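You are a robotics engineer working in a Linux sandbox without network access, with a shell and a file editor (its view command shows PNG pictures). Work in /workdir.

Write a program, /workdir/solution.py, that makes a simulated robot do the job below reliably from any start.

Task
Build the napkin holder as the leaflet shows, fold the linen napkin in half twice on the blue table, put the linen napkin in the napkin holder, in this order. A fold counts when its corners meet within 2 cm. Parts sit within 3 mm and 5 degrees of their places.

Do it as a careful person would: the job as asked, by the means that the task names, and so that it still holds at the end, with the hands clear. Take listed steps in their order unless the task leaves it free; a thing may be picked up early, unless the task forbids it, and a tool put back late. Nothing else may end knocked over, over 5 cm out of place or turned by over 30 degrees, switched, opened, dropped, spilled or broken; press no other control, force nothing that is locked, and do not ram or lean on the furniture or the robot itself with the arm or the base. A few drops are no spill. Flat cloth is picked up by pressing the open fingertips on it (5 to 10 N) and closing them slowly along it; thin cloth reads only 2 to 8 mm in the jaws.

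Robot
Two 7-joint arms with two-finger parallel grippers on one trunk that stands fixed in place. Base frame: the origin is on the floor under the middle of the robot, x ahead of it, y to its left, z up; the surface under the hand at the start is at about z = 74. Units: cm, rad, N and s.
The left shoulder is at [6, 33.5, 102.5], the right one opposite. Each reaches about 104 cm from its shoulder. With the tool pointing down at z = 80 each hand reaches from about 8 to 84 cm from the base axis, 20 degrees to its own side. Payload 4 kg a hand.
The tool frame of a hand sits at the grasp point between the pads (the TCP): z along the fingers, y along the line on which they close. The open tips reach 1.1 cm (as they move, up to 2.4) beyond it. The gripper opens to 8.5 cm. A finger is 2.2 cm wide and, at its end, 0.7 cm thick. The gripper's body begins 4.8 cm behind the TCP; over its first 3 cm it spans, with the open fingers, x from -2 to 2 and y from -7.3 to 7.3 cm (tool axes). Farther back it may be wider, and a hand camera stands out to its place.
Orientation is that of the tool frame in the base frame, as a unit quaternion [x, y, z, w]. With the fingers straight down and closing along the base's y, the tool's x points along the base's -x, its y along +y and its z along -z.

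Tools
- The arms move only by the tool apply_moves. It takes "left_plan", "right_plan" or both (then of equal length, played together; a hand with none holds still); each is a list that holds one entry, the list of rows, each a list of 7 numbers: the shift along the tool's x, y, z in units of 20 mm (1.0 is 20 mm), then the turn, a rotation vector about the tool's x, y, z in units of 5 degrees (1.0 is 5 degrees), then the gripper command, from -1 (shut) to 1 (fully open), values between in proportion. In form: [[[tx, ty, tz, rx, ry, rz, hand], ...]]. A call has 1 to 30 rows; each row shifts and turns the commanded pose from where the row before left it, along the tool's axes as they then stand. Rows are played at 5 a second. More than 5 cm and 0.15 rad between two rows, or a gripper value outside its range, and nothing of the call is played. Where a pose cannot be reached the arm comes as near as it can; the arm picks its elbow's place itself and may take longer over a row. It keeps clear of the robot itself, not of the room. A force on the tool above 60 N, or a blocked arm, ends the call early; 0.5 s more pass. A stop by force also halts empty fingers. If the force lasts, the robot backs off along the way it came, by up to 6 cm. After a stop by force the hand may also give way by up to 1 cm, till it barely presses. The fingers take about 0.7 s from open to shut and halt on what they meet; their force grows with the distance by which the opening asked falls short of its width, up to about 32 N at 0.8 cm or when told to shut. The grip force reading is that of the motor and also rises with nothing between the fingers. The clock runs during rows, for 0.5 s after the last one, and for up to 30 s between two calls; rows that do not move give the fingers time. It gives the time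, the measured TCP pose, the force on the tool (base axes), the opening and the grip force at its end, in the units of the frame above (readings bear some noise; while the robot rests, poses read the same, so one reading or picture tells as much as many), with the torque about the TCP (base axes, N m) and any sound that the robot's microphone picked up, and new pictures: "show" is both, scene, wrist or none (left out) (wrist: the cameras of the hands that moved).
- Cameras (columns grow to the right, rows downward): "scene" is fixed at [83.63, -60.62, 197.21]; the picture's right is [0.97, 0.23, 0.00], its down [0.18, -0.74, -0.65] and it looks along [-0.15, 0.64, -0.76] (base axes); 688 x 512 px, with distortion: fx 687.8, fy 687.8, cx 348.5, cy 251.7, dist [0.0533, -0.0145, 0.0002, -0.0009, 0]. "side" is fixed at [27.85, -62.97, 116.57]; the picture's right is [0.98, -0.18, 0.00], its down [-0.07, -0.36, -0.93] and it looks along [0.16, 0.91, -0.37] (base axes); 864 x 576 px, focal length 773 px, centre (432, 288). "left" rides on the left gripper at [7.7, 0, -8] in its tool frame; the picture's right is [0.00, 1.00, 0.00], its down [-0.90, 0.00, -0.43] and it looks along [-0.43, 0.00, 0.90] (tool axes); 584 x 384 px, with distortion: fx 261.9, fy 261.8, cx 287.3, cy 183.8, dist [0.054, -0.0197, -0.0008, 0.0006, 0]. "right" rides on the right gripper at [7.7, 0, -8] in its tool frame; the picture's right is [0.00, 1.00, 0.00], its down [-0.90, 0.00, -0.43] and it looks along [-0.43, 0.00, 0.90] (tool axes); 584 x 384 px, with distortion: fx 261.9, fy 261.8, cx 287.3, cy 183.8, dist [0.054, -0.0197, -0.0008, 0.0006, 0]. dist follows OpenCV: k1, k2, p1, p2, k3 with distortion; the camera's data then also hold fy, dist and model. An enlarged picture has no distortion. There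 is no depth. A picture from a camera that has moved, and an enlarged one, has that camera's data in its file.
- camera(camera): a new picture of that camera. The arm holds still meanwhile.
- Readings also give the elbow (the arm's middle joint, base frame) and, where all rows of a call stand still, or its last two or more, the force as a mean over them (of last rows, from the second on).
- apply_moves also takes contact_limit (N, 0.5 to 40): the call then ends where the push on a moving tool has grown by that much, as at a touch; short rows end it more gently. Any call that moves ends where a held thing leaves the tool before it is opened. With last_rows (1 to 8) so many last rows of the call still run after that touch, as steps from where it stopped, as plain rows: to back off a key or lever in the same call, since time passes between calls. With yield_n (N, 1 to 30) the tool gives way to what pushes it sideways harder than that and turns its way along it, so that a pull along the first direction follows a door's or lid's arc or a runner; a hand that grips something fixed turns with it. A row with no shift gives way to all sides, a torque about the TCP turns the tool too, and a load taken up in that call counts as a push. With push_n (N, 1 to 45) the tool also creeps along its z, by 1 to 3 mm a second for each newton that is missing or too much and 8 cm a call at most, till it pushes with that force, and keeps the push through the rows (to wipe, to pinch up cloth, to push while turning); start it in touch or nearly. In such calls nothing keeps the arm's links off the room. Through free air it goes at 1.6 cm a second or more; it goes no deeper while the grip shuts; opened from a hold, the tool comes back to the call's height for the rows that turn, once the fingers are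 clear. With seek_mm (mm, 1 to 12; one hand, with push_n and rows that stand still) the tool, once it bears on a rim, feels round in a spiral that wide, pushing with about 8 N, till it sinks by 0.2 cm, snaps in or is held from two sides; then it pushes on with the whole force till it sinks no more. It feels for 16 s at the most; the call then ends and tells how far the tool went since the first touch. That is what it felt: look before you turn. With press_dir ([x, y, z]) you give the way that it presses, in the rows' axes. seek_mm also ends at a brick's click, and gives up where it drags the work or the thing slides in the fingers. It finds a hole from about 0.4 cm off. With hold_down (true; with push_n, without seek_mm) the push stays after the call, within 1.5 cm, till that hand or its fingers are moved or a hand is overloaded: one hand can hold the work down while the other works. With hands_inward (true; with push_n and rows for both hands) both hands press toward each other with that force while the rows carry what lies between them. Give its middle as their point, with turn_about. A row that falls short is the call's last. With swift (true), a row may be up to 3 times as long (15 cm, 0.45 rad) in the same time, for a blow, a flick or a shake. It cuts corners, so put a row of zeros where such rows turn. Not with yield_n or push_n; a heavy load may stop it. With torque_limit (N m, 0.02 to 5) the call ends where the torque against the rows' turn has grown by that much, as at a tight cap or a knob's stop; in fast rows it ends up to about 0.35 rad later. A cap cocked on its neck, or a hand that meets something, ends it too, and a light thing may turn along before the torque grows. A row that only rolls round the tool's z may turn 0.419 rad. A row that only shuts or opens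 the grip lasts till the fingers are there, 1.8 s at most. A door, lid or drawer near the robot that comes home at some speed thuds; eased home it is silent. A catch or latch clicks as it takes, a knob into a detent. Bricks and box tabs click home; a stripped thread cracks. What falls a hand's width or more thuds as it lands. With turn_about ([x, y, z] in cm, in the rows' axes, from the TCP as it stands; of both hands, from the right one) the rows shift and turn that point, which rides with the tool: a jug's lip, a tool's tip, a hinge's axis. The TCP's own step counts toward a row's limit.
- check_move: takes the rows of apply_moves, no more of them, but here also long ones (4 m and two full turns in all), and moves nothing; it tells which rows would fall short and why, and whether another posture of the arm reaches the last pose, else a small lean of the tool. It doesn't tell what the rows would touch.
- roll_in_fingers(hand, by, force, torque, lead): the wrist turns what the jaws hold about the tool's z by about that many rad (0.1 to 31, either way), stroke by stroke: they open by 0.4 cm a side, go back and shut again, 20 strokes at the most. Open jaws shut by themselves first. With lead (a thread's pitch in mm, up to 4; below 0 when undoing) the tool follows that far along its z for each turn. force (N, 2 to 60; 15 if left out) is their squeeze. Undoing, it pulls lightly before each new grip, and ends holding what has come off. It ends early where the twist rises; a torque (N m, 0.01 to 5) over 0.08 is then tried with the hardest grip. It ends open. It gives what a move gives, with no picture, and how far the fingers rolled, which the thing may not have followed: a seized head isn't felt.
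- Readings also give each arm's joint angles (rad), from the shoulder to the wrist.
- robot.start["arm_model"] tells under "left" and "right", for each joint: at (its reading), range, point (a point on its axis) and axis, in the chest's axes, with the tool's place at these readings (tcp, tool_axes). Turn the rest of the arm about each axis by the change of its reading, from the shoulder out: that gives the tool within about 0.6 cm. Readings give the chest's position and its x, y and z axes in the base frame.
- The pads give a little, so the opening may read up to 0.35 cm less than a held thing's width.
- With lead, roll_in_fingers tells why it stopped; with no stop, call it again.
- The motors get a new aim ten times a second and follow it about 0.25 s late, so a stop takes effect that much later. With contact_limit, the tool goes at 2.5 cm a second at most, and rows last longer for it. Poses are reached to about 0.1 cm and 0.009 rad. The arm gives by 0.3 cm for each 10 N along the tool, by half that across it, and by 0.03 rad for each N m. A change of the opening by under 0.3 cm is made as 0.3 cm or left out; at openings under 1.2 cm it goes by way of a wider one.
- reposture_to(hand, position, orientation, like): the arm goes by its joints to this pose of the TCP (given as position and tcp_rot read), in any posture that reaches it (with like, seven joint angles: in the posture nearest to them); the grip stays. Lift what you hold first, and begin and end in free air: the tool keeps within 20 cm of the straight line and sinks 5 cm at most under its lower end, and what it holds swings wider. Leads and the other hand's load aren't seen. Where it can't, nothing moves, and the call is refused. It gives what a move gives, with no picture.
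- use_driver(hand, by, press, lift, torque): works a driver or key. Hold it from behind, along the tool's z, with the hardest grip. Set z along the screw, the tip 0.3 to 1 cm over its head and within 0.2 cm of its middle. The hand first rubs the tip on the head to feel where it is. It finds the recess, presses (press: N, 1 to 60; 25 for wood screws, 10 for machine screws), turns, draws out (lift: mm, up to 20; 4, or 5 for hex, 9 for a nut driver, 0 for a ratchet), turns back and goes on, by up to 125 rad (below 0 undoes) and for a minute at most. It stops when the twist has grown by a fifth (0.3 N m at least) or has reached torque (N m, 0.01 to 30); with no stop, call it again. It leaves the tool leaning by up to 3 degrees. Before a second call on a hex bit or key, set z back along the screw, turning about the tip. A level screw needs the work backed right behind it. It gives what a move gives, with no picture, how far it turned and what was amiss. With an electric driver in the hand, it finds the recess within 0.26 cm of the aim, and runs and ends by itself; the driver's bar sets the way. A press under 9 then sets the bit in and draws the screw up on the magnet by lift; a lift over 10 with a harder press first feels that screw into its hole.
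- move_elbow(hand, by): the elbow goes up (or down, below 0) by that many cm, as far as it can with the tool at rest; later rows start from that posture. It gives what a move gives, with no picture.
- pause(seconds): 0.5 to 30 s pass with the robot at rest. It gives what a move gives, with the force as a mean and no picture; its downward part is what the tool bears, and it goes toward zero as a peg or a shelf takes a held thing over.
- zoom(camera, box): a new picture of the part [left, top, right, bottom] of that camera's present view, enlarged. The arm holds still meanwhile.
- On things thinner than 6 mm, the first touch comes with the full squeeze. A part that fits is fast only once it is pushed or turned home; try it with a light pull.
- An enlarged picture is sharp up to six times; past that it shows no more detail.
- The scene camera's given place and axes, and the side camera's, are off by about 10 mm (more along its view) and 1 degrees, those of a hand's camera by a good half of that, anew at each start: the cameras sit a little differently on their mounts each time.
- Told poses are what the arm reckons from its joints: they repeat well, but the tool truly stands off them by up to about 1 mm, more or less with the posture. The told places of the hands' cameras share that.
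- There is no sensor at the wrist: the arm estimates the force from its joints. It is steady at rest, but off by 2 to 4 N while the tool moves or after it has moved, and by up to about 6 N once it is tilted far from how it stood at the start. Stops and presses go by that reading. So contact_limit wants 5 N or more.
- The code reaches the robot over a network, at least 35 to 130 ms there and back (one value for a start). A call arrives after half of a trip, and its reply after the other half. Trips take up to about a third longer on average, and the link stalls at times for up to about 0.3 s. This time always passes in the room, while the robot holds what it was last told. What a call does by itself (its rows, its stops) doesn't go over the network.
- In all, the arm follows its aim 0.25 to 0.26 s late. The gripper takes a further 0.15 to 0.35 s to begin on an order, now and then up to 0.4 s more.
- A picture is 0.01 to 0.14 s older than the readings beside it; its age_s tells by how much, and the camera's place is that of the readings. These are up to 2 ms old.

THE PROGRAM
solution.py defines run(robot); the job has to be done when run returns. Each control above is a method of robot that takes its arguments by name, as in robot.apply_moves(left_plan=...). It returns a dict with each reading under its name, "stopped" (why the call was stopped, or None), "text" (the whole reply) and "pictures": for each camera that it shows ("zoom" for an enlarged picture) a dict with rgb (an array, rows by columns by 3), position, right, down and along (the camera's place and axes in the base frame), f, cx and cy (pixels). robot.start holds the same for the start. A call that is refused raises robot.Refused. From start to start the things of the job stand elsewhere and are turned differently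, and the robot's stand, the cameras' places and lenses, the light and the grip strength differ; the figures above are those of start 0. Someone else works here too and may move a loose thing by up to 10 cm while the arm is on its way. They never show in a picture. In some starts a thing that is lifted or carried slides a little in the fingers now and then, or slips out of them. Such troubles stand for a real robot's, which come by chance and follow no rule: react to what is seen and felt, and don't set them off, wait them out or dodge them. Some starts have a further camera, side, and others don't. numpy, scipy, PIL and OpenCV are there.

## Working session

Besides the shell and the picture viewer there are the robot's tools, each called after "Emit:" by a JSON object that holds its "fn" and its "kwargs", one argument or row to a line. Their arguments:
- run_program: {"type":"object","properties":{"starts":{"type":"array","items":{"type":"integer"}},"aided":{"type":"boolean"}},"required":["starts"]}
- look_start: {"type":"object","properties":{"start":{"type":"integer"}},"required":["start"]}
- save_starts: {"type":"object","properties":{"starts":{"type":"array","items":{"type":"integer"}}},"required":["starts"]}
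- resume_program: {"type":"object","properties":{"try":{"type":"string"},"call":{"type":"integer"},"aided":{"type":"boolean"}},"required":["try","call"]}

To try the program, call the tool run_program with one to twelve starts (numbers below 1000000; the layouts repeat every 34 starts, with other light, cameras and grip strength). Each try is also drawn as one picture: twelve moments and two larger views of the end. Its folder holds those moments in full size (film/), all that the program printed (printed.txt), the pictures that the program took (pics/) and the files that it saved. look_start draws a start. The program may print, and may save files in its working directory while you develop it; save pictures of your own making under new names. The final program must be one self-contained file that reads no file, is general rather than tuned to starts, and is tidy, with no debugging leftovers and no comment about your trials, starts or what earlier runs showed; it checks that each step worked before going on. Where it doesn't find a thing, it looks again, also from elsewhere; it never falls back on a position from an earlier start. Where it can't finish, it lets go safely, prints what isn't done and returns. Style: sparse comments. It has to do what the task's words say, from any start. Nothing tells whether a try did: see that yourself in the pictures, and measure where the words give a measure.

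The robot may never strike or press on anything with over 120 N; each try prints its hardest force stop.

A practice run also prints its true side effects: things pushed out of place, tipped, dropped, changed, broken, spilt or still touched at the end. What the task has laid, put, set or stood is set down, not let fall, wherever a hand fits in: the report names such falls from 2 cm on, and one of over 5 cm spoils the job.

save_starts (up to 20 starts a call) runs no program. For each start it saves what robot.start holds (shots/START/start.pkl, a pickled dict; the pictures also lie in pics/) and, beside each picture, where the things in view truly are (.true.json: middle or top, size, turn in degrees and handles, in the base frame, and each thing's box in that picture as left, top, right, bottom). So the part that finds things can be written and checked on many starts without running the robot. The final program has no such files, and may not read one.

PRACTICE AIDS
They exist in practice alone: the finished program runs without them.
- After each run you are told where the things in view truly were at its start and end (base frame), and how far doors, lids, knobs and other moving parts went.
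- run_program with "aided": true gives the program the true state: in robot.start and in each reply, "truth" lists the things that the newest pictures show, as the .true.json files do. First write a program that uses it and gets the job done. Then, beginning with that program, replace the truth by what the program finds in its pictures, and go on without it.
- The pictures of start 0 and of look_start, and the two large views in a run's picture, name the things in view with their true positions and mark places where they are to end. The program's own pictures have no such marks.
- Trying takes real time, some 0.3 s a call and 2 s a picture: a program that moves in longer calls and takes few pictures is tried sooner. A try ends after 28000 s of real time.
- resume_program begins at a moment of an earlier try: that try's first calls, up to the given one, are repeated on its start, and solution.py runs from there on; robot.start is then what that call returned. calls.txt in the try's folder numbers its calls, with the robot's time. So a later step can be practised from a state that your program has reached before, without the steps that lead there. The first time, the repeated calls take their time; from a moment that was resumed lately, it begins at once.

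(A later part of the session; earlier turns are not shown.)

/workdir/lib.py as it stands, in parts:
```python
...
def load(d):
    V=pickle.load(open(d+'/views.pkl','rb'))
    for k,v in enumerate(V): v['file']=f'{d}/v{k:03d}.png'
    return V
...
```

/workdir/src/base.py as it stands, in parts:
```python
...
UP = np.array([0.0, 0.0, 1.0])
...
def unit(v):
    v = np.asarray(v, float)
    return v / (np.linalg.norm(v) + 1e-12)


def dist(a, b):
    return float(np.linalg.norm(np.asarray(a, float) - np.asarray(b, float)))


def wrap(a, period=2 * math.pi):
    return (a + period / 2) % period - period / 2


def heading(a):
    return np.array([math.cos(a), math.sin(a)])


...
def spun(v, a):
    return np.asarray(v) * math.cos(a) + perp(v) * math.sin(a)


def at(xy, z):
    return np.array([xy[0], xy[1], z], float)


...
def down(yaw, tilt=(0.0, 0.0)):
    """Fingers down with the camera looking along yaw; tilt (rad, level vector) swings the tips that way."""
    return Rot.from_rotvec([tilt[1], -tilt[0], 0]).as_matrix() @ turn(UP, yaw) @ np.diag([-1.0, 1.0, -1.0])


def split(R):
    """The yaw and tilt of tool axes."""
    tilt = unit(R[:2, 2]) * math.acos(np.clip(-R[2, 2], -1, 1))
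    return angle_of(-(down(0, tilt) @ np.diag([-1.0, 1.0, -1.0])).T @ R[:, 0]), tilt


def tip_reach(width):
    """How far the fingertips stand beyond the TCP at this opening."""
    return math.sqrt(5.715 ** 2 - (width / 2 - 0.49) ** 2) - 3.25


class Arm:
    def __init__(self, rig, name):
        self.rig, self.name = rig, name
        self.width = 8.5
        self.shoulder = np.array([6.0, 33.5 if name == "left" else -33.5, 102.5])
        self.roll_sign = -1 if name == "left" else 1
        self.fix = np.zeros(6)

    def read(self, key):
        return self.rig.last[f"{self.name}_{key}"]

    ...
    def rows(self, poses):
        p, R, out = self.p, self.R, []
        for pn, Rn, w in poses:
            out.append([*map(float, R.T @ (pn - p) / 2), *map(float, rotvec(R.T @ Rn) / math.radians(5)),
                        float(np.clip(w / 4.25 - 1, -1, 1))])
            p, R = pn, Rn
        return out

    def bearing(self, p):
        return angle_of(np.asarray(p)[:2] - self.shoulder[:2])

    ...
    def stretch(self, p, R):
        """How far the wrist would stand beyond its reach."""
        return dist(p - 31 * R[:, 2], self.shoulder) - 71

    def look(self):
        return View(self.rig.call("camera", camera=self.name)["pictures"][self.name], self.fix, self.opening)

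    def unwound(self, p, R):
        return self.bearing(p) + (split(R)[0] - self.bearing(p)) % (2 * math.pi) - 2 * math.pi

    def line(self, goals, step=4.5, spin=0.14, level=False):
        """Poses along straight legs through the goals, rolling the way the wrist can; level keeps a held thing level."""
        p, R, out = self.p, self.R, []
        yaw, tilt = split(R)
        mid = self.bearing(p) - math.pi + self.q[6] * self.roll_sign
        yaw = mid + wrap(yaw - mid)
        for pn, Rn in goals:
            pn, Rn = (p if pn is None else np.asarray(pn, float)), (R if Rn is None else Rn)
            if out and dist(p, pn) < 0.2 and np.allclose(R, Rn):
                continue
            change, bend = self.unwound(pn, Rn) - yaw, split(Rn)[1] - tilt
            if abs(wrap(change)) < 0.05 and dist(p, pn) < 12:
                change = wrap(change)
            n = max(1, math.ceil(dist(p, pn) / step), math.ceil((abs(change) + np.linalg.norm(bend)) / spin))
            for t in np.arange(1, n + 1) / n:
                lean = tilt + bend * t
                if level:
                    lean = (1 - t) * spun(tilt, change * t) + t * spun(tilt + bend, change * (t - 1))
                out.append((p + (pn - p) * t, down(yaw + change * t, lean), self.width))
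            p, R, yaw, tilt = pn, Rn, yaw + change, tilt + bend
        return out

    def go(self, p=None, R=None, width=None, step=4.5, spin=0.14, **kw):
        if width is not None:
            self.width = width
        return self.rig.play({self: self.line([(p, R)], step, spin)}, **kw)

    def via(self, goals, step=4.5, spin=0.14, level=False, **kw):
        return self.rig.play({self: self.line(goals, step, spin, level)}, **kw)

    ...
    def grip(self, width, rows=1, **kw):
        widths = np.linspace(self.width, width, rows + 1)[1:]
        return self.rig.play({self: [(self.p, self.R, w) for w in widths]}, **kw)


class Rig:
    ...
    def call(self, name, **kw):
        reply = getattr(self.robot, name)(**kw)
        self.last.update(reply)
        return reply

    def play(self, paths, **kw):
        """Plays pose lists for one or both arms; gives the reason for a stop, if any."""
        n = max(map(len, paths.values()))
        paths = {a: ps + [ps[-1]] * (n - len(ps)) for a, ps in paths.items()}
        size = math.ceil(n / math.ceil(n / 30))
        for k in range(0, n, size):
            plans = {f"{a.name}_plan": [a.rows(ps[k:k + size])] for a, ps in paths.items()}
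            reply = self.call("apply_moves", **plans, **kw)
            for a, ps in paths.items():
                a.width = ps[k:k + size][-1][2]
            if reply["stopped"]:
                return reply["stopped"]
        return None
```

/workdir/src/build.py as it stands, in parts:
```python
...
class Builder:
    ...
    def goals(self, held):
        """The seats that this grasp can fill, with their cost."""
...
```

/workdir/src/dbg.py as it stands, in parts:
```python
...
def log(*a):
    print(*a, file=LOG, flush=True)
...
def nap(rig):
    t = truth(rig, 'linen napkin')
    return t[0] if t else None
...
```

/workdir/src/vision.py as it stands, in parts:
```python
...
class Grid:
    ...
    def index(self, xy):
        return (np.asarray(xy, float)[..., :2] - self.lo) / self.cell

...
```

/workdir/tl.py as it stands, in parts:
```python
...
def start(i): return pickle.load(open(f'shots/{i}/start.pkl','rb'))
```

```bash
cd /workdir; for s in 0 16 25 8 3 9 20 33; do echo == $s; cut -c1-330 runs/016_start$s/log.txt; done; ls runs/016_start3 runs/016_start3/*/ | head -40; cat mont.py
```

```text
== 0
[11s c6 v2] var 0 nap=[[57.9, 68.5, 74.6], [64.5, 63.5, 74.9], [65.4, 71.6, 77.6], [42.3, 77.5, 74.2]] open=0.24 top=79.9
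hem 1 11.0
hem -1 15.0
[26s c9 v2] pinch [54.95 78.21] lean 0.00 L p=[55.06 78.14 76.57] F=[ 1.5 -1.7  6.9] w=0.0 gf=7.6 nap=[[58.0, 68.6, 74.6], [64.5, 63.5, 75.1], [65.4, 71.6, 77.6], [43.3, 78.5, 74.2]] open=0.24 top=79.3
[32s c11 v2] hang nap=[[58.0, 68.6, 74.6], [64.5, 63.4, 75.1], [65.4, 71.6, 77.7], [42.7, 78.2, 74.2]] open=0.24 top=79.3
[36s c13 v2] low nap=[[58.0, 68.6, 74.6], [64.5, 63.4, 75.1], [65.4, 71.6, 77.7], [42.7, 78.2, 74.2]] open=0.24 top=79.3
[52s c20 v4] end nap=[[58.0, 68.6, 74.6], [64.5, 63.4, 75.1], [65.4, 71.6, 77.7], [42.7, 78.2, 74.2]] open=0.24 top=79.3
== 16
[9s c6 v2] var 1 nap=[[52.6, 70.7, 75.1], [58.5, 66.8, 74.6], [49.1, 65.2, 74.1], [37.3, 81.3, 74.2]] open=0.27 top=79.5
hem 1 9.75
hem -1 6.5
[22s c9 v2] pinch [40.34 74.71] lean 0.00 L p=[40.39 74.74 76.49] F=[-2.5  3.2  7.8] w=0.0 gf=7.3 nap=[[52.6, 70.7, 75.1], [58.5, 66.8, 74.6], [49.1, 65.2, 74.1], [37.4, 81.7, 74.3]] open=0.28 top=79.4
[31s c12 v2] hang nap=[[52.6, 70.7, 75.1], [58.5, 66.8, 74.6], [49.1, 65.2, 74.1], [37.2, 82.2, 74.2]] open=0.28 top=79.4
[35s c14 v2] low nap=[[52.6, 70.7, 75.1], [58.5, 66.8, 74.6], [49.1, 65.2, 74.1], [37.2, 82.2, 74.2]] open=0.28 top=79.4
[49s c21 v4] end nap=[[52.6, 70.7, 75.1], [58.5, 66.8, 74.6], [49.1, 65.2, 74.1], [37.2, 82.2, 74.2]] open=0.28 top=79.4
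== 25
[9s c6 v2] var 0 nap=[[60.0, 72.8, 74.1], [66.2, 68.7, 74.1], [68.3, 74.2, 77.5], [45.7, 83.7, 74.1]] open=0.23 top=80.9
hem 1 9.5
hem -1 8.5
[21s c9 v2] pinch [48.34 76.65] lean 0.00 L p=[48.52 76.57 76.49] F=[ 0.3 -1.7  6.4] w=0.0 gf=16.2 nap=[[60.0, 72.8, 74.1], [66.1, 68.7, 74.1], [67.6, 74.3, 77.9], [45.3, 84.0, 74.1]] open=0.23 top=79.6
[30s c12 v2] hang nap=[[60.0, 72.8, 74.1], [66.2, 68.7, 74.1], [67.7, 74.3, 77.9], [45.3, 84.3, 74.1]] open=0.24 top=79.6
[33s c14 v2] low nap=[[60.0, 72.8, 74.1], [66.2, 68.7, 74.1], [67.7, 74.3, 77.9], [45.3, 84.3, 74.1]] open=0.24 top=79.6
[48s c21 v4] end nap=[[60.0, 72.8, 74.1], [66.2, 68.7, 74.1], [67.7, 74.3, 77.9], [45.3, 84.3, 74.1]] open=0.24 top=79.6
== 8
[10s c6 v2] var 1 nap=[[49.3, 72.6, 74.3], [56.0, 71.7, 74.9], [52.5, 61.8, 74.1], [31.3, 79.6, 74.2]] open=0.31 top=80.1
hem 1 12.5
hem -1 4.0
[19s c9 v2] pinch [31.99 19.5 ] lean 0.00 L p=[31.94 19.54 78.16] F=[-1.8  1.   6.7] w=0.0 gf=23.8 nap=[[49.3, 72.6, 74.3], [56.0, 71.7, 74.9], [52.5, 61.8, 74.1], [31.3, 79.6, 74.2]] open=0.31 top=80.1
   STOP stopped in row 2 (left hand): the held thing left the tool; the commanded pose is now the measured one
[20s c11 v2] hang nap=[[49.3, 72.6, 74.3], [56.0, 71.7, 74.9], [52.5, 61.8, 74.1], [31.3, 79.6, 74.2]] open=0.31 top=80.1
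[30s c14 v2] low nap=[[49.3, 72.6, 74.3], [56.0, 71.7, 74.9], [52.5, 61.8, 74.1], [31.3, 79.6, 74.2]] open=0.31 top=80.1
[44s c21 v4] end nap=[[49.3, 72.6, 74.3], [56.0, 71.7, 74.9], [52.5, 61.8, 74.1], [31.3, 79.6, 74.2]] open=0.31 top=80.1
== 3
[9s c6 v2] var 1 nap=[[54.8, 78.7, 74.2], [61.4, 77.3, 74.4], [58.7, 82.7, 79.0], [38.1, 86.2, 74.3]] open=0.23 top=80.5
hem 1 10.75
hem -1 18.75
[17s c9 v2] pinch [53.82 88.76] lean 0.12 L p=[53.73 88.68 76.88] F=[-0.9 -1.   7.5] w=0.49 gf=32.8 nap=[[55.1, 79.1, 74.1], [61.7, 78.0, 74.6], [58.3, 83.4, 78.6], [38.3, 87.3, 74.3]] open=0.23 top=79.8
[25s c12 v2] hang nap=[[38.9, 77.2, 103.8], [42.6, 85.0, 90.9], [41.0, 81.7, 93.1], [42.8, 82.8, 110.5]] open=0.11 top=124.6
[28s c14 v2] low nap=[[30.0, 79.8, 88.1], [33.6, 85.1, 74.1], [31.9, 82.4, 76.1], [33.6, 84.0, 93.5]] open=0.11 top=107.9
[47s c22 v4] end nap=[[65.5, 79.2, 74.1], [48.9, 82.1, 74.3], [50.2, 81.8, 74.3], [70.6, 83.0, 74.1]] open=0.42 top=77.7
== 9
[11s c6 v2] var 1 nap=[[55.6, 84.3, 74.1], [63.0, 84.3, 74.7], [58.3, 90.6, 78.7], [38.9, 92.5, 74.1]] open=0.25 top=80.0
hem 1 12.25
hem -1 16.75
[23s c9 v2] pinch [53.11 94.4 ] lean 0.24 L p=[52.85 94.05 76.83] F=[-0.4  0.9  7.2] w=0.17 gf=17.9 nap=[[55.9, 84.3, 74.1], [63.1, 84.3, 74.7], [58.5, 90.6, 78.6], [39.3, 93.7, 74.1]] open=0.25 top=79.0
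[30s c12 v2] hang nap=[[39.6, 79.6, 106.6], [34.9, 79.0, 88.5], [39.6, 84.7, 91.2], [40.6, 85.6, 110.2]] open=0.12 top=123.3
[34s c14 v2] low nap=[[30.1, 80.2, 91.3], [24.2, 76.8, 73.0], [30.1, 84.8, 74.5], [31.5, 87.0, 93.3]] open=0.13 top=107.0
[54s c22 v4] end nap=[[67.6, 81.1, 74.1], [49.0, 75.7, 74.1], [50.8, 88.3, 74.1], [70.8, 83.2, 74.1]] open=0.47 top=77.3
== 20
[9s c6 v2] var 1 nap=[[58.5, 69.6, 74.3], [65.6, 66.3, 74.6], [62.7, 72.4, 78.8], [41.2, 76.6, 74.4]] open=0.24 top=80.1
hem 1 10.75
hem -1 11.5
[21s c9 v2] pinch [50.86 76.16] lean 0.00 L p=[50.93 76.21 76.47] F=[-1.2 -0.3  6.3] w=0.2 gf=9.8 nap=[[58.5, 69.6, 74.4], [65.6, 66.3, 74.6], [62.6, 72.3, 78.8], [41.9, 78.1, 74.4]] open=0.23 top=79.6
[27s c11 v2] hang nap=[[41.3, 77.7, 101.2], [31.6, 80.0, 86.8], [41.3, 79.2, 91.2], [39.3, 85.3, 111.7]] open=0.11 top=122.8
[31s c13 v2] low nap=[[33.4, 79.5, 86.2], [24.3, 79.3, 71.5], [31.4, 78.4, 75.8], [30.4, 86.3, 95.6]] open=0.1 top=107.6
[50s c21 v4] end nap=[[64.2, 75.5, 74.1], [46.4, 83.2, 74.1], [52.5, 81.7, 74.1], [72.7, 85.8, 74.1]] open=0.42 top=76.7
== 33
[10s c6 v2] var 1 nap=[[59.8, 70.4, 74.9], [65.8, 66.8, 75.0], [54.2, 63.5, 74.1], [45.7, 81.2, 74.3]] open=0.28 top=79.5
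hem 1 6.0
hem -1 11.25
[22s c9 v2] pinch [53.11 77.25] lean 0.00 L p=[53.17 77.29 76.55] F=[-1.5 -0.1  5.3] w=1.04 gf=23.3 nap=[[59.8, 70.4, 74.9], [65.8, 66.8, 75.0], [54.2, 63.5, 74.1], [45.7, 81.4, 74.2]] open=0.27 top=79.5
[28s c11 v2] hang nap=[[42.8, 81.2, 102.0], [31.4, 82.8, 87.8], [41.3, 84.0, 93.1], [37.2, 85.9, 116.3]] open=0.11 top=124.3
[31s c13 v2] low nap=[[32.9, 80.0, 86.3], [24.1, 83.8, 72.4], [33.2, 83.0, 77.3], [29.0, 87.6, 100.1]] open=0.1 top=108.8
[46s c21 v4] end nap=[[66.0, 79.5, 74.1], [48.4, 83.9, 74.3], [55.7, 82.4, 74.1], [77.2, 89.3, 74.8]] open=0.34 top=78.4
runs/016_start3:
calls.txt
film
film.png
log.txt
pics
printed.txt
solution.py
v000.png
v001.png
v002.png
v003.png
v004.png
views.pkl

runs/016_start3/film/:
00_0s.png
01_6s.png
02_6s.png
03_12s.png
04_21s.png
05_25s.png
06_25s.png
07_28s.png
08_34s.png
09_43s.png
10_43s.png
11_47s.png

runs/016_start3/pics/:
000_left.json
000_left.png
000_right.json
000_right.png
000_scene.json
000_scene.png
000_side.json
000_side.png
002_left.json
002_left.png
import sys,cv2,numpy as np
def mont(files,cols,out,w=None,labels=None):
    ims=[]
    for i,f in enumerate(files):
        im=cv2.imread(f) if isinstance(f,str) else f.copy()
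        if im is None: im=np.zeros((100,100,3),np.uint8)
        if w: im=cv2.resize(im,(w,int(im.shape[0]*w/im.shape[1])),interpolation=cv2.INTER_AREA if w<im.shape[1] else cv2.INTER_CUBIC)
        l=labels[i] if labels else (f[-28:] if isinstance(f,str) else str(i))
        cv2.putText(im,l,(4,14),cv2.FONT_HERSHEY_SIMPLEX,0.45,(0,0,0),3);cv2.putText(im,l,(4,14),cv2.FONT_HERSHEY_SIMPLEX,0.45,(255,255,255),1)
        ims.append(im)
    H=max(i.shape[0] for i in ims);W=max(i.shape[1] for i in ims)
    rows=(len(ims)+cols-1)//cols
    M=np.zeros((rows*H,cols*W,3),np.uint8)
    for k,im in enumerate(ims):
        M[k//cols*H:k//cols*H+im.shape[0],k%cols*W:k%cols*W+im.shape[1]]=im
    cv2.imwrite(out,M)
if __name__=='__main__':
    mont(sys.argv[4:],int(sys.argv[2]),sys.argv[1],int(sys.argv[3]) or None)
```

View /workdir/start0/pics/000_scene.png

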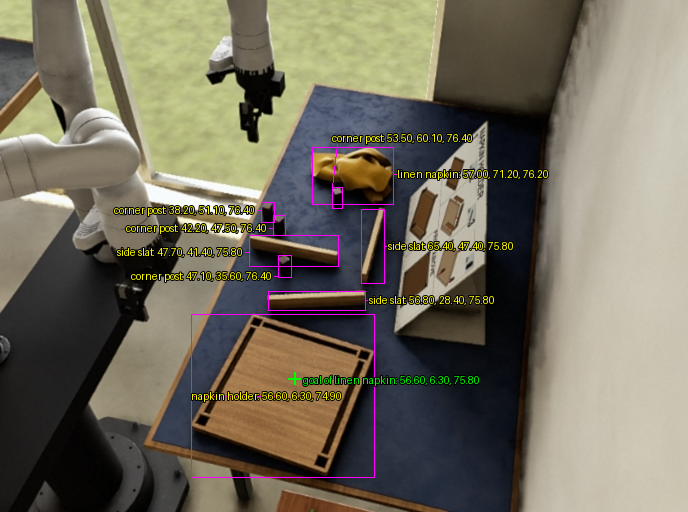

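```bash
cd /workdir; python3 mont.py v/a.jpg 4 480 runs/016_start{3,9,20,33}/v003.png runs/016_start{3,9,20,33}/v004.png runs/016_start{0,16,25,9}/v001.png; python3 -c "
import json
t=json.load(open('shots/0/pics/000_scene.true.json'))
print(json.dumps(t)[:3000])"
```

```text
{"time_s": 0.0, "things": [{"name": "napkin holder", "centre": [56.6, 6.3, 74.9], "size": [27.8, 27.8, 1.8], "yaw": -6.0, "tilt": 0, "foot_top_z": [74.0, 75.8], "box": [191, 314, 374, 477]}, {"name": "corner post", "centre": [38.2, 51.1, 76.4], "size": [2.0, 2.0, 4.8], "yaw": 84.0, "tilt": 0, "foot_top_z": [74.0, 78.8], "box": [261, 202, 274, 222]}, {"name": "corner post", "centre": [47.1, 35.6, 76.4], "size": [2.0, 2.0, 4.8], "yaw": -125.0, "tilt": 0, "foot_top_z": [74.0, 78.8], "box": [278, 255, 291, 277]}, {"name": "corner post", "centre": [53.5, 60.1, 76.4], "size": [2.0, 2.0, 4.8], "yaw": 125.0, "tilt": 0, "foot_top_z": [74.0, 78.8], "box": [332, 187, 342, 208]}, {"name": "corner post", "centre": [42.2, 47.5, 76.4], "size": [2.0, 2.0, 4.8], "yaw": -111.0, "tilt": 0, "foot_top_z": [74.0, 78.8], "box": [273, 215, 285, 235]}, {"name": "side slat", "centre": [56.8, 28.4, 75.8], "size": [21.2, 1.2, 3.6], "yaw": -163.0, "tilt": 0, "foot_top_z": [74.0, 77.6], "box": [268, 291, 365, 310]}, {"name": "side slat", "centre": [47.7, 41.4, 75.8], "size": [21.2, 1.2, 3.6], "yaw": 179.0, "tilt": 0, "foot_top_z": [74.0, 77.6], "box": [249, 235, 338, 266]}, {"name": "side slat", "centre": [65.4, 47.4, 75.8], "size": [21.2, 1.2, 3.6], "yaw": -89.0, "tilt": 0, "foot_top_z": [74.0, 77.6], "box": [361, 209, 384, 283]}, {"name": "linen napkin", "centre": [57.0, 71.2, 76.2], "corners": [[62.3, 62.0, 75.5], [64.2, 76.6, 75.4], [42.3, 77.5, 74.2], [44.7, 68.9, 74.6]], "top_z": 79.9, "own_corners": [[57.9, 68.5, 74.6],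 [64.5, 63.5, 74.9], [65.4, 71.6, 77.6], [42.3, 77.5, 74.2]], "lies_open": 0.24, "box": [312, 147, 393, 204]}, {"name": "blue table", "top": [68.5, 49.0, 74.0], "size": [68.0, 118.0], "yaw": 180.0}, {"name": "napkin holder", "top": [56.6, 6.3, 75.8], "size": [22.4, 22.4], "yaw": -6.0}]}
```

View /workdir/v/a.jpg

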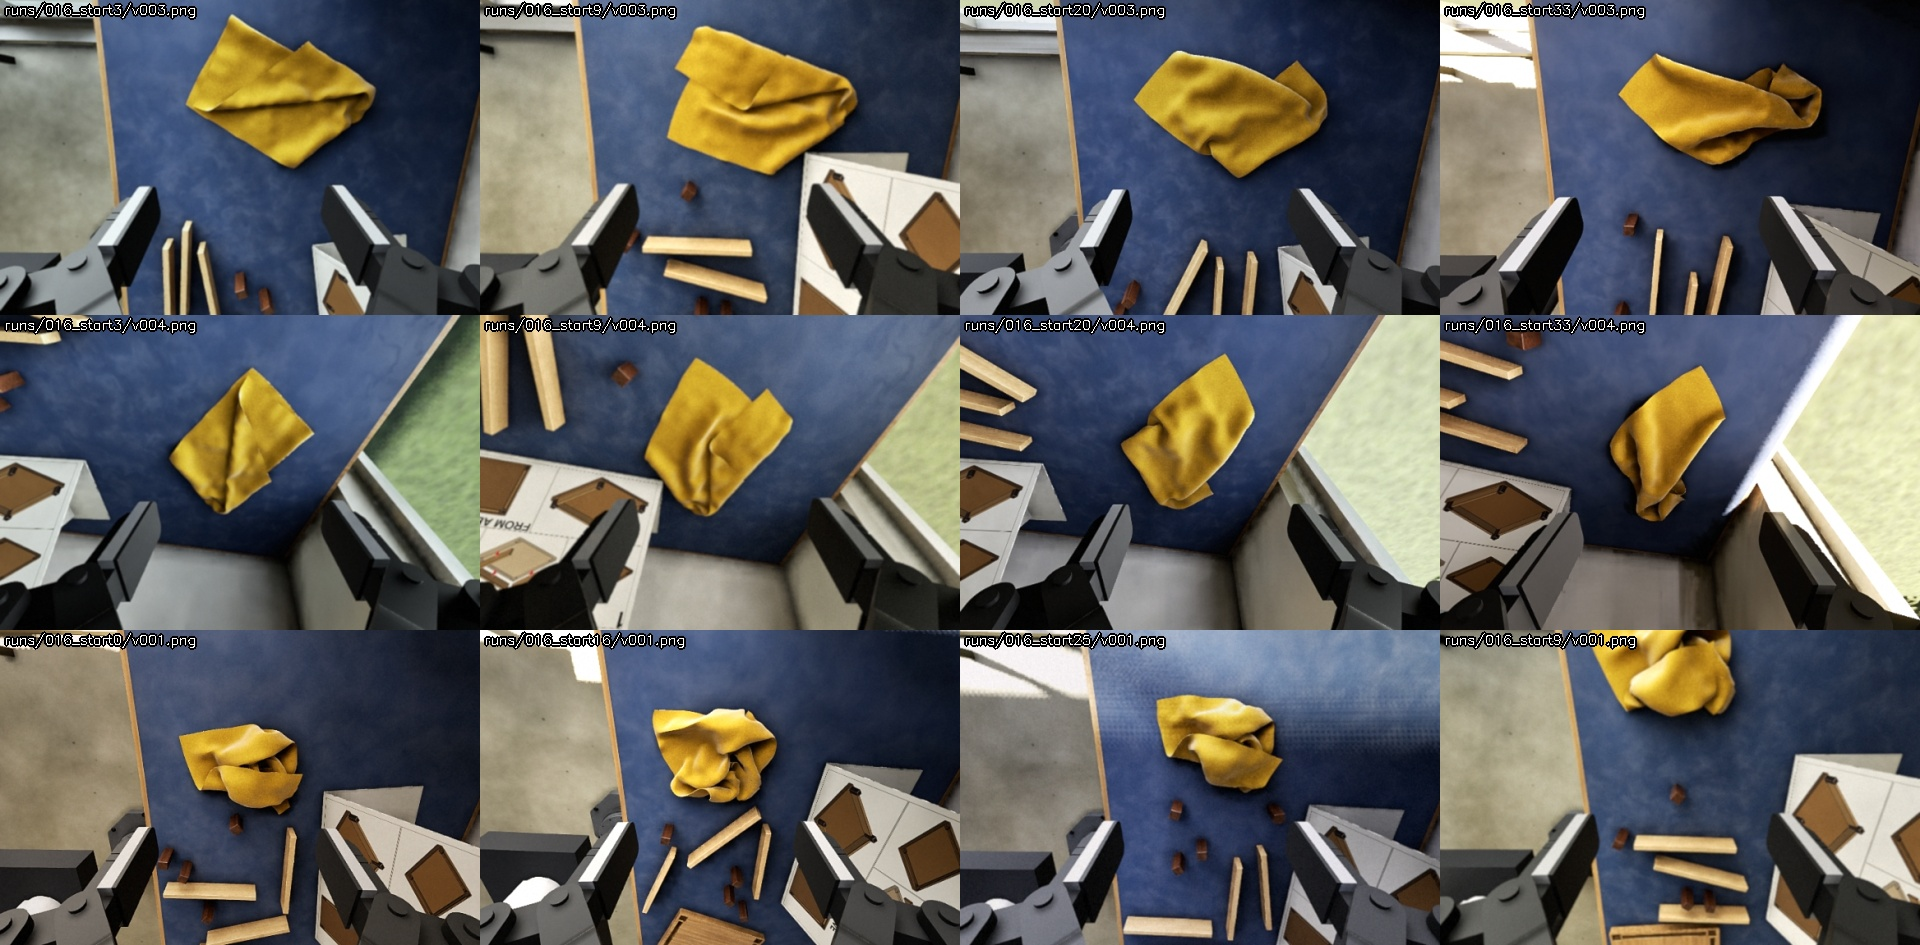

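```bash
cd /workdir; cat > t5.py <<'E'
import json,glob,numpy as np,math,pickle
for s in range(34):
    T={}
    for f in glob.glob(f'shots/{s}/pics/*.true.json'):
        for t in json.load(open(f))['things']:
            T.setdefault((t['name'],'centre' in t),t)
    tb=T['blue table',False]; h=T['napkin holder',True]; n=T['linen napkin',True]
    near=tb['top'][0]-34; a=math.radians(h['yaw']); c=np.array(h['centre'][:2])
    K=[c+13.9*(i*np.array([math.cos(a),math.sin(a)])+j*np.array([-math.sin(a),math.cos(a)])) for i in(1,-1) for j in (1,-1)]
    K=sorted(K,key=lambda k:-k[1])[:2]
    st=pickle.load(open(f'shots/{s}/start.pkl','rb'))
    print(s,near,'left',tb['top'][1]+59,'hold',h['centre'][:2],h['yaw'],np.round(K).astype(int).tolist(),'nap',n['centre'][:2],'cam',np.round(st['pictures']['scene']['position']).astype(int).tolist(), 'side' in st['pictures'])
E
python3 t5.py; cat lib.py mk.sh; grep -h "parts\|cal" runs/015_start0/log.txt | cut -c1-200; tail -5 runs/015_start0/calls.txt | cut -c1-200
```

```text
0 34.5 left 108.0 hold [56.6, 6.3] -6.0 [[44, 22], [72, 19]] nap [57.0, 71.2] cam [84, -61, 197] True
1 34.5 left 108.0 hold [52.7, 14.7] -83.0 [[65, 30], [37, 27]] nap [60.6, 77.9] cam [2, 3, 148] True
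2 34.5 left 103.0 hold [53.8, 10.1] 178.0 [[40, 24], [68, 24]] nap [48.2, 72.2] cam [6, -31, 216] True
3 34.5 left 108.0 hold [55.9, 12.4] -78.0 [[67, 29], [39, 23]] nap [52.5, 81.9] cam [90, -49, 152] True
4 34.5 left 108.0 hold [55.4, 9.1] -14.0 [[45, 26], [72, 19]] nap [54.1, 79.6] cam [-9, 101, 171] True
5 34.5 left 108.0 hold [55.4, 14.0] -18.0 [[46, 32], [73, 23]] nap [57.4, 77.9] cam [0, -41, 203] True
6 34.5 left 108.0 hold [51.8, 17.3] -84.0 [[64, 33], [37, 30]] nap [55.5, 79.4] cam [75, -33, 176] True
7 34.5 left 113.0 hold [54.8, 13.5] 81.0 [[43, 29], [71, 25]] nap [54.7, 81.0] cam [8, 107, 185] True
8 29.5 left 108.0 hold [45.4, 16.2] -85.0 [[58, 31], [30, 29]] nap [46.9, 74.8] cam [49, -80, 175] True
9 34.5 left 113.0 hold [51.3, 14.3] -86.0 [[64, 29], [36, 27]] nap [53.6, 87.6] cam [89, -35, 214] True
10 29.5 left 108.0 hold [49.3, 13.2] 89.0 [[36, 27], [63, 27]] nap [46.4, 79.3] cam [1, 4, 148] True
11 34.5 left 108.0 hold [54.1, 8.8] -109.0 [[45, 26], [72, 17]] nap [54.7, 76.0] cam [27, -15, 186] True
12 29.5 left 113.0 hold [47.6, 14.2] 84.0 [[35, 29], [63, 27]] nap [53.0, 80.9] cam [59, -23, 183] True
13 34.5 left 108.0 hold [53.9, 18.4] 4.0 [[67, 33], [39, 31]] nap [55.6, 78.3] cam [69, -43, 166] True
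14 29.5 left 113.0 hold [50.4, 13.1] 101.0 [[61, 29], [34, 24]] nap [53.8, 77.5] cam [61, -21, 184] True
15 34.5 left 108.0 hold [53.1, 14.8] 139.0 [[52, 34], [73, 16]] nap [54.7, 76.0] cam [62, -31, 180] True
16 29.5 left 108.0 hold [49.5, 8.9] 158.0 [[42, 27], [68, 17]] nap [50.5, 72.8] cam [25, -41, 213] True
17 29.5 left 113.0 hold [50.9, 13.4] 78.0 [[40, 30], [67, 24]] nap [53.7, 85.9] cam [85, -39, 159] True
18 34.5 left 108.0 hold [53.0, 15.3] -92.0 [[40, 30], [67, 29]] nap [53.3, 77.5] cam [8, 107, 183] True
19 29.5 left 108.0 hold [48.1, 11.2] 50.0 [[46, 31], [68, 13]] nap [48.8, 78.3] cam [-3, -12, 176] True
20 34.5 left 103.0 hold [55.3, 9.0] -80.0 [[67, 25], [39, 20]] nap [55.9, 71.8] cam [88, -88, 166] True
21 34.5 left 103.0 hold [55.7, 10.7] 99.0 [[67, 27], [40, 22]] nap [56.5, 75.2] cam [77, -46, 168] True
22 34.5 left 108.0 hold [55.4, 14.1] -84.0 [[68, 29], [40, 26]] nap [50.9, 81.2] cam [-11, -22, 157] True
23 34.5 left 108.0 hold [53.8, 10.8] -34.0 [[50, 30], [73, 15]] nap [57.5, 76.1] cam [81, -52, 150] True
24 34.5 left 108.0 hold [57.5, 13.7] -97.0 [[45, 29], [73, 26]] nap [53.5, 73.3] cam [70, -32, 178] True
25 34.5 left 108.0 hold [52.5, 7.8] 92.0 [[66, 22], [38, 21]] nap [59.2, 75.6] cam [74, -29, 181] True
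26 34.5 left 103.0 hold [53.8, 7.7] -74.0 [[63, 25], [37, 17]] nap [55.8, 75.1] cam [79, -47, 166] True
27 24.5 left 113.0 hold [43.9, 13.1] -117.0 [[38, 32], [63, 19]] nap [40.6, 84.2] cam [81, -28, 172] True
28 34.5 left 103.0 hold [52.6, 3.4] 85.0 [[40, 18], [68, 16]] nap [54.7, 71.0] cam [87, -28, 183] True
29 29.5 left 108.0 hold [48.6, 16.3] -88.0 [[62, 31], [34, 30]] nap [45.6, 76.0] cam [78, -41, 166] True
30 34.5 left 108.0 hold [55.1, 15.8] -96.0 [[43, 31], [70, 28]] nap [57.6, 80.6] cam [1, 4, 148] True
31 24.5 left 113.0 hold [47.4, 19.9] -88.0 [[61, 34], [33, 33]] nap [44.7, 81.0] cam [74, -33, 169] True
32 34.5 left 108.0 hold [55.1, 9.1] 15.0 [[65, 26], [38, 19]] nap [56.4, 73.7] cam [10, -34, 212] True
33 34.5 left 103.0 hold [53.6, 3.5] 15.0 [[63, 21], [37, 13]] nap [57.6, 72.1] cam [65, -58, 153] True
exec(open('src/base.py').read()+open('src/vision.py').read()+open('src/parts.py').read())
import pickle,glob,sys,os
from mont import mont
np.set_printoptions(precision=2,suppress=True,linewidth=200)
def load(d):
    V=pickle.load(open(d+'/views.pkl','rb'))
    for k,v in enumerate(V): v['file']=f'{d}/v{k:03d}.png'
    return V
def view(v,fix=None):
    pic=dict(v['pic']); pic['rgb']=cv2.imread(v['file'])[...,::-1].copy()
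    return View(pic,v['fix'] if fix is None else fix,v['opening'])
def draw(im,vw,box,col=(0,255,0)):
    for u in vw.project(box.points(box.outline(vw)[:,0])): cv2.circle(im,tuple(np.round(np.clip(u,-1e3,2e3)*16).astype(int)),20,col,-1,shift=4)
cat src/base.py src/vision.py src/parts.py src/build.py src/dbg.py "$@" > solution.py; python3 -m py_compile solution.py
[41s c28 v13] cal 0.93 [ 0.06 -0.15 -0.11  0.03  0.57  0.05] err [-0.04 -0.1   0.  ] -0 tilt 0/0.0
[41s c28 v13] parts 21.2[65.43 47.39 75.8 ] 21.2[47.73 41.39 75.8 ] 21.2[56.76 28.4  75.8 ] 2.0[42.26 47.57 76.4 ] 2.0[47.15 35.62 76.4 ] 2.0[53.54 60.06 76.4 ] 2.0[38.27 51.12 76.4 ]
149 235.2 s apply_moves
150 236.6 s apply_moves
151 237.6 s apply_moves
152 244.1 s apply_moves
153 244.2 s camera
```

```bash
cd /workdir; python3 - <<'E'
s=open('src/base.py').read()
a=s.index('    def line(self'); b=s.index('    def go(self')
s=s[:a]+'''    def legs(self, goals, level=False):
        """Straight legs through the goals, rolling the way the wrist can; level keeps a held thing level."""
        p, R, out = self.p, self.R, []
        yaw, tilt = split(R)
        mid = self.bearing(p) - math.pi + self.q[6] * self.roll_sign
        yaw = mid + wrap(yaw - mid)
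        for pn, Rn in goals:
            pn, Rn = (p if pn is None else np.asarray(pn, float)), (R if Rn is None else Rn)
            change, bend = self.unwound(pn, Rn) - yaw, split(Rn)[1] - tilt
            if abs(wrap(change)) < 0.05 and dist(p, pn) < 12:
                change = wrap(change)
            out.append(Leg(p, pn - p, yaw, change, tilt, bend, level))
            p, R, yaw, tilt = pn, Rn, yaw + change, tilt + bend
        return out

'''+s[b:]
s=s.replace("return self.rig.play({self: self.line([(p, R)], step, spin)}, **kw)","return self.via([(p, R)], step, spin, **kw)")
s=s.replace("""    def via(self, goals, step=4.5, spin=0.14, level=False, **kw):
        return self.rig.play({self: self.line(goals, step, spin, level)}, **kw)""","""    def via(self, goals, step=4.5, spin=0.14, level=False, **kw):
        return self.rig.move({self: goals}, step, spin, level, **kw)""")
s=s.replace('''class Arm:
''','''class Leg:
    def __init__(self, p, shift, yaw, change, tilt, bend, level):
        self.p, self.shift, self.yaw, self.change, self.tilt, self.bend, self.level = p, shift, yaw, change, tilt, bend, level
        self.length, self.angle = np.linalg.norm(shift), abs(change) + np.linalg.norm(bend)

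    def pose(self, t):
        lean = self.tilt + self.bend * t
        if self.level:
            lean = (1 - t) * spun(self.tilt, self.change * t) + t * spun(self.tilt + self.bend, self.change * (t - 1))
        return self.p + self.shift * t, down(self.yaw + self.change * t, lean)


class Arm:
''',1)
s=s.replace('''    def play(self, paths, **kw):''','''    def move(self, goals, step=4.5, spin=0.14, level=False, **kw):
        """Moves one or both hands through their goals, in step with each other."""
        paths = {arm: [] for arm in goals}
        for k, legs in enumerate(zip(*(arm.legs(g, level) for arm, g in goals.items()))):
            if k == 0 or any(leg.length > 0.2 or leg.angle > 0.002 for leg in legs):
                n = max(1, math.ceil(max(max(leg.length / step, leg.angle / spin) for leg in legs)))
                for arm, leg in zip(goals, legs):
                    paths[arm] += [(*leg.pose(t), arm.width) for t in np.arange(1, n + 1) / n]
        return self.play(paths, **kw)

    def play(self, paths, **kw):''')
open('src/base.py','w').write(s)
E
cat > src/cloth.py <<'E'


SIDE = 36.0


def lean_for(arm, tip, least=0.0):
    """The smallest outward lean with which the fingertips reach this point."""
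    way = unit(np.asarray(tip)[:2] - arm.shoulder[:2])
    for a in np.arange(least, 1.5, 0.02):
        if dist(tip - 33.4 * at(way * math.sin(a), -math.cos(a)), arm.shoulder) <= 70:
            break
    return way * a


def tip_pose(arm, tip, yaw, least=0.0):
    tip = np.asarray(tip, float)
    R = down(yaw, lean_for(arm, tip, least))
    return tip - R[:, 2] * tip_reach(0), R


def tip_of(arm):
    return arm.p + arm.R[:, 2] * tip_reach(arm.opening)
E
cat > explib.py <<'E'
NAP = True
def pinch(arm, xy, yaw, width=3.2, force=7, rows=3, least=0):
    tilt=lean_for(arm,at(xy,76),least); R = down(yaw, tilt); z = R[:,2]
    low = 1.1*abs(R[2,0])+(width/2+0.5)*abs(R[2,1])
    p = at(xy, 74+low) - z*tip_reach(width)
    arm.width=width
    arm.via([(at(arm.p,max(arm.p[2],86)),None),(p+UP*9,R),(p+UP*2,R)])
    arm.go(p-UP*0.6,R,step=0.4,contact_limit=6)
    arm.grip(0,rows=rows,push_n=force,press_dir=list(map(float,-R[2]))); st(arm.rig,f'pinch {np.array(xy)} lean {np.linalg.norm(tilt):.2f}',arm.name[0].upper())
def aim(target, yaw, slant, d):
    R=down(yaw,heading(yaw)*(slant-0.25))
    cam=at(target,74)-d*at(heading(yaw)*math.sin(slant),-math.cos(slant))
    return cam-R@[7.7,0,-8],R
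def views_of(arm, c, d=38, n=3):
    b=arm.bearing(c); out=[]
    yaws=[b-2.3,b-4.1,b-0.5][:n]; yaws.sort()
    if abs(arm.unwound(arm.p,arm.R)-yaws[-1])<abs(arm.unwound(arm.p,arm.R)-yaws[0]): yaws.reverse()
    for yaw in yaws:
        for slant in np.arange(0.45,-0.3,-0.05):
            p,R=aim(c,yaw,slant,d)
            if arm.stretch(p,R)<1 and p[0]<66: break
        if arm.p[2]<88: arm.go(at(arm.p,90))
        arm.width=8.5; arm.go(p,R); out.append(arm.look())
    return out
def corners(rig): return np.array(nap(rig)['own_corners'])
def nice(L,p,yaws): return min(yaws,key=lambda y:abs(wrap(y-L.bearing(p)+math.pi)))
def snap(rig,tag,arms=''):
    r=rig.call('camera',camera='scene'); st(rig,tag,arms)
def check(rig, goals, tag):
    plans={f'{a.name}_plan':[a.rows([(*leg.pose(t),a.width) for leg in a.legs(g) for t in (1/3,2/3,1)])] for a,g in goals.items()}
    log(tag, rig.robot.check_move(**plans)['text'][:400])
E
cat > exp.py <<'E'
def run(robot):
    rig = Rig(robot); L = rig.left; Rt = rig.right
    near=34.5; y0=27
    snap(rig,'start','LR')
    pinch(L,np.array([45.2,71.2]),nice(L,(45,71),[math.radians(a) for a in (100,280)]),3.4)
    yaw=split(L.R)[0]
    L.via([tip_pose(L,[45,68,110],yaw),tip_pose(L,[47,52,130],yaw)],step=3.5)
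    b=Rt.bearing((47,52)); ry=b-math.pi
    Rt.width=8.5
    Rt.via([(at((36,5),105),down(ry,heading(b)*0.8)),(at(np.array([47,52])-heading(b)*20,95),down(ry,heading(b)*1.2))])
    rig.call('pause',seconds=1); Rt.look(); snap(rig,'hang','LR')
    K=corners(rig); C=K[np.argmin(K[:,2])]
    g=tip_of(L); rise=89-C[2]
    R=down(ry,heading(b)*1.35); tip=C+UP*(rise+1.6); p=tip-R[:,2]*0.8
    rig.move({L:[tip_pose(L,g+UP*rise,yaw)],Rt:[(p-R[:,2]*10,R)]},step=2.5)
    rig.call('pause',seconds=1); Rt.look(); snap(rig,'pre','')
    K=corners(rig); C=K[np.argmin(K[:,2])]; tip=C+UP*1.6; p=tip-R[:,2]*0.8
    Rt.via([(p-R[:,2]*6,R),(p,R)],step=2); Rt.look(); Rt.grip(0,rows=3); snap(rig,'got','LR')
    Ln=dist(tip_of(L),tip)*0.97; log('len',Ln)
    ly=nice(L,(35,75),[math.pi/2,-math.pi/2])
    def both(c,a,z,ry=-math.pi/2-0.3,least=0.3): return tip_pose(L,at(np.array(c)+heading(a)*Ln,z),ly), tip_pose(Rt,at(c,z),ry,least)
    def run_(ws,step):
        rig.move({L:[w[0] for w in ws],Rt:[w[1] for w in ws]},step=step)
    run_([both((near+8,y0+4),math.pi/2,112,least=0.6)],3); snap(rig,'stretched','LR')
    run_([both((near-4,y0+4),math.pi/2,112),both((near-4,y0+4),math.pi/2,90)],3); snap(rig,'low','LR')
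    run_([both((near+6,y0+3),math.pi/2,82),both((near+24,y0+2),1.25,76.5),both((near+27,y0+2),1.25,74.8)],2); snap(rig,'laid','LR')
    rig.play({a:[(a.p,a.R,3.5)]*3 for a in (L,Rt)})
    rig.move({a:[(a.p-a.R[:,2]*5+UP*3,None),(a.p+UP*14-a.R[:,2]*5,None)] for a in (L,Rt)})
    Rt.go((36,0,105),down(-2.2))
    views_of(L,np.array([near+18,52.]),46,2); st(rig,'end','')
E
sh mk.sh src/cloth.py explib.py exp.py
```

```text
(no output)
```

Emit:
{"fn": "resume_program", "kwargs": {
  "try": "015_start0",
  "call": 153,
  "aided": true
}}

```text
start 0: the program ran to its end; ended at 316 s after 30 calls; force stops 0; side effects: none; picture: runs/017_start0/film.png
truly, at the start (base frame, cm): napkin holder middle [56.6, 6.3, 74.9], turned -6.0 degrees; corner post middle [38.2, 51.1, 76.4], turned 84.0 degrees; corner post middle [47.1, 35.6, 76.4], turned -125.0 degrees; corner post middle [53.5, 60.1, 76.4], turned 125.0 degrees; corner post middle [42.2, 47.5, 76.4], turned -111.0 degrees; side slat middle [56.8, 28.4, 75.8], turned -163.0 degrees; side slat middle [47.7, 41.4, 75.8], turned 179.0 degrees; side slat middle [65.4, 47.4, 75.8], turned -89.0 degrees; linen napkin middle [57.0, 71.2, 76.2], its own corners [[57.9, 68.5, 74.6], [64.5, 63.5, 74.9], [65.4, 71.6, 77.6], [42.3, 77.5, 74.2]], 24% lying open; blue table top [68.5, 49.0, 74.0], turned 180.0 degrees; napkin holder top [56.6, 6.3, 75.8], turned -6.0 degrees
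truly, at the end (base frame, cm): napkin holder middle [56.6, 6.3, 74.9], turned -6.0 degrees; corner post middle [43.2, -4.6, 77.0], turned 84.0 degrees; corner post middle [70.1, 17.1, 77.0], turned 174.0 degrees; corner post middle [67.5, -7.2, 77.0], turned 84.0 degrees; corner post middle [45.8, 19.7, 77.0], turned -96.0 degrees; side slat middle [68.7, 4.9, 76.7], turned -96.0 degrees; side slat middle [58.0, 18.4, 76.7], turned 174.0 degrees; side slat middle [44.5, 7.5, 76.7], turned -96.0 degrees; linen napkin middle [62.9, 51.0, 74.5], its own corners [[44.8, 54.9, 74.1], [65.3, 26.0, 74.1], [50.5, 55.0, 74.1], [73.5, 72.1, 75.9]], 54% lying open; blue table top [68.5, 49.0, 74.0], turned 180.0 degrees; napkin holder top [56.6, 6.3, 75.8], turned -6.0 degrees; leaflet middle [85.2, 46.1, 87.3], turned -91.0 degrees
```

```bash
cd /workdir; cut -c1-360 runs/017_start0/log.txt; ls runs/017_start0/pics | grep scene.png | tail -9; python3 mont.py v/a.jpg 4 480 runs/017_start0/v00*.png $(ls runs/017_start0/pics/*scene.png | tail -7)
```

```text
[244s c1 v-1] start L p=[ 56.6   14.19 104.16] F=[2.1 0.1 0.3] w=0.0 gf=25.3 R p=[ 26.12 -34.11 108.12] F=[-0.6 -0.2 -1.4] w=8.53 gf=0.2 nap=[[57.9, 68.5, 74.6], [64.5, 63.5, 74.9], [65.4, 71.6, 77.6], [42.3, 77.5, 74.2]] open=0.24 top=79.9
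[263s c4 v-1] pinch [45.2 71.2] lean 0.00 L p=[45.26 71.22 76.53] F=[ 0.  -1.9  7.5] w=0.21 gf=9.5 nap=[[57.9, 68.5, 74.6], [64.5, 63.4, 75.1], [65.2, 71.4, 78.2], [41.8, 76.0, 74.1]] open=0.23 top=79.7
[276s c9 v0] hang L p=[ 46.49  51.84 132.15] F=[ 1.5 -0.5 -0.7] w=0.21 gf=8.7 R p=[38.34 33.95 94.93] F=[-1.2  3.6  1.2] w=8.53 gf=0.2 nap=[[47.7, 58.6, 97.3], [42.7, 49.4, 87.1], [47.3, 54.8, 105.6], [43.1, 51.9, 129.6]] open=0.13 top=131.2
[280s c13 v1] pre nap=[[48.1, 58.7, 99.3], [42.2, 50.4, 88.9], [47.3, 55.2, 107.4], [43.1, 52.0, 131.1]] open=0.13 top=133.2
[290s c17 v2] got L p=[ 46.32  51.79 133.97] F=[ 1.9 -0.3  2.5] w=0.21 gf=9.0 R p=[41.89 49.77 90.75] F=[-0.7  1.2 -1.2] w=0.13 gf=31.9 nap=[[48.6, 59.2, 99.4], [40.9, 48.0, 89.5], [48.9, 54.6, 107.2], [43.1, 52.0, 131.1]] open=0.13 top=133.2
len 40.23929784442106
[293s c19 v2] stretched L p=[ 42.51  71.21 114.4 ] F=[ 2.5 -1.8  1. ] w=0.21 gf=9.4 R p=[ 41.82  29.75 113.95] F=[-0.6  1.7 -0.3] w=0.13 gf=32.0 nap=[[43.6, 49.9, 89.3], [41.0, 27.7, 114.7], [42.6, 51.1, 94.4], [38.9, 71.6, 113.2]] open=0.18 top=116.9
[297s c21 v2] low L p=[30.44 71.14 92.45] F=[ 2.3 -0.6  1. ] w=0.21 gf=9.4 R p=[30.27 30.31 92.4 ] F=[-0.7  1.7 -0.3] w=0.13 gf=32.0 nap=[[29.7, 50.1, 66.8], [29.6, 28.5, 93.7], [29.8, 51.7, 71.5], [26.8, 71.5, 91.3]] open=0.17 top=95.3
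[303s c23 v2] laid L p=[73.81 67.06 77.41] F=[ 1.3 -1.8  3. ] w=0.21 gf=9.4 R p=[60.79 28.29 77.  ] F=[-1.1  1.8 -0.1] w=0.13 gf=31.6 nap=[[44.8, 54.9, 74.1], [59.8, 26.5, 78.1], [50.5, 55.0, 74.1], [70.1, 70.0, 74.3]] open=0.49 top=80.0
[316s c30 v4] end nap=[[44.8, 54.9, 74.1], [65.3, 26.0, 74.1], [50.5, 55.0, 74.1], [73.5, 72.1, 75.9]] open=0.54 top=76.7
186_scene.png
195_scene.png
199_scene.png
203_scene.png
205_scene.png
207_scene.png
209_scene.png
```

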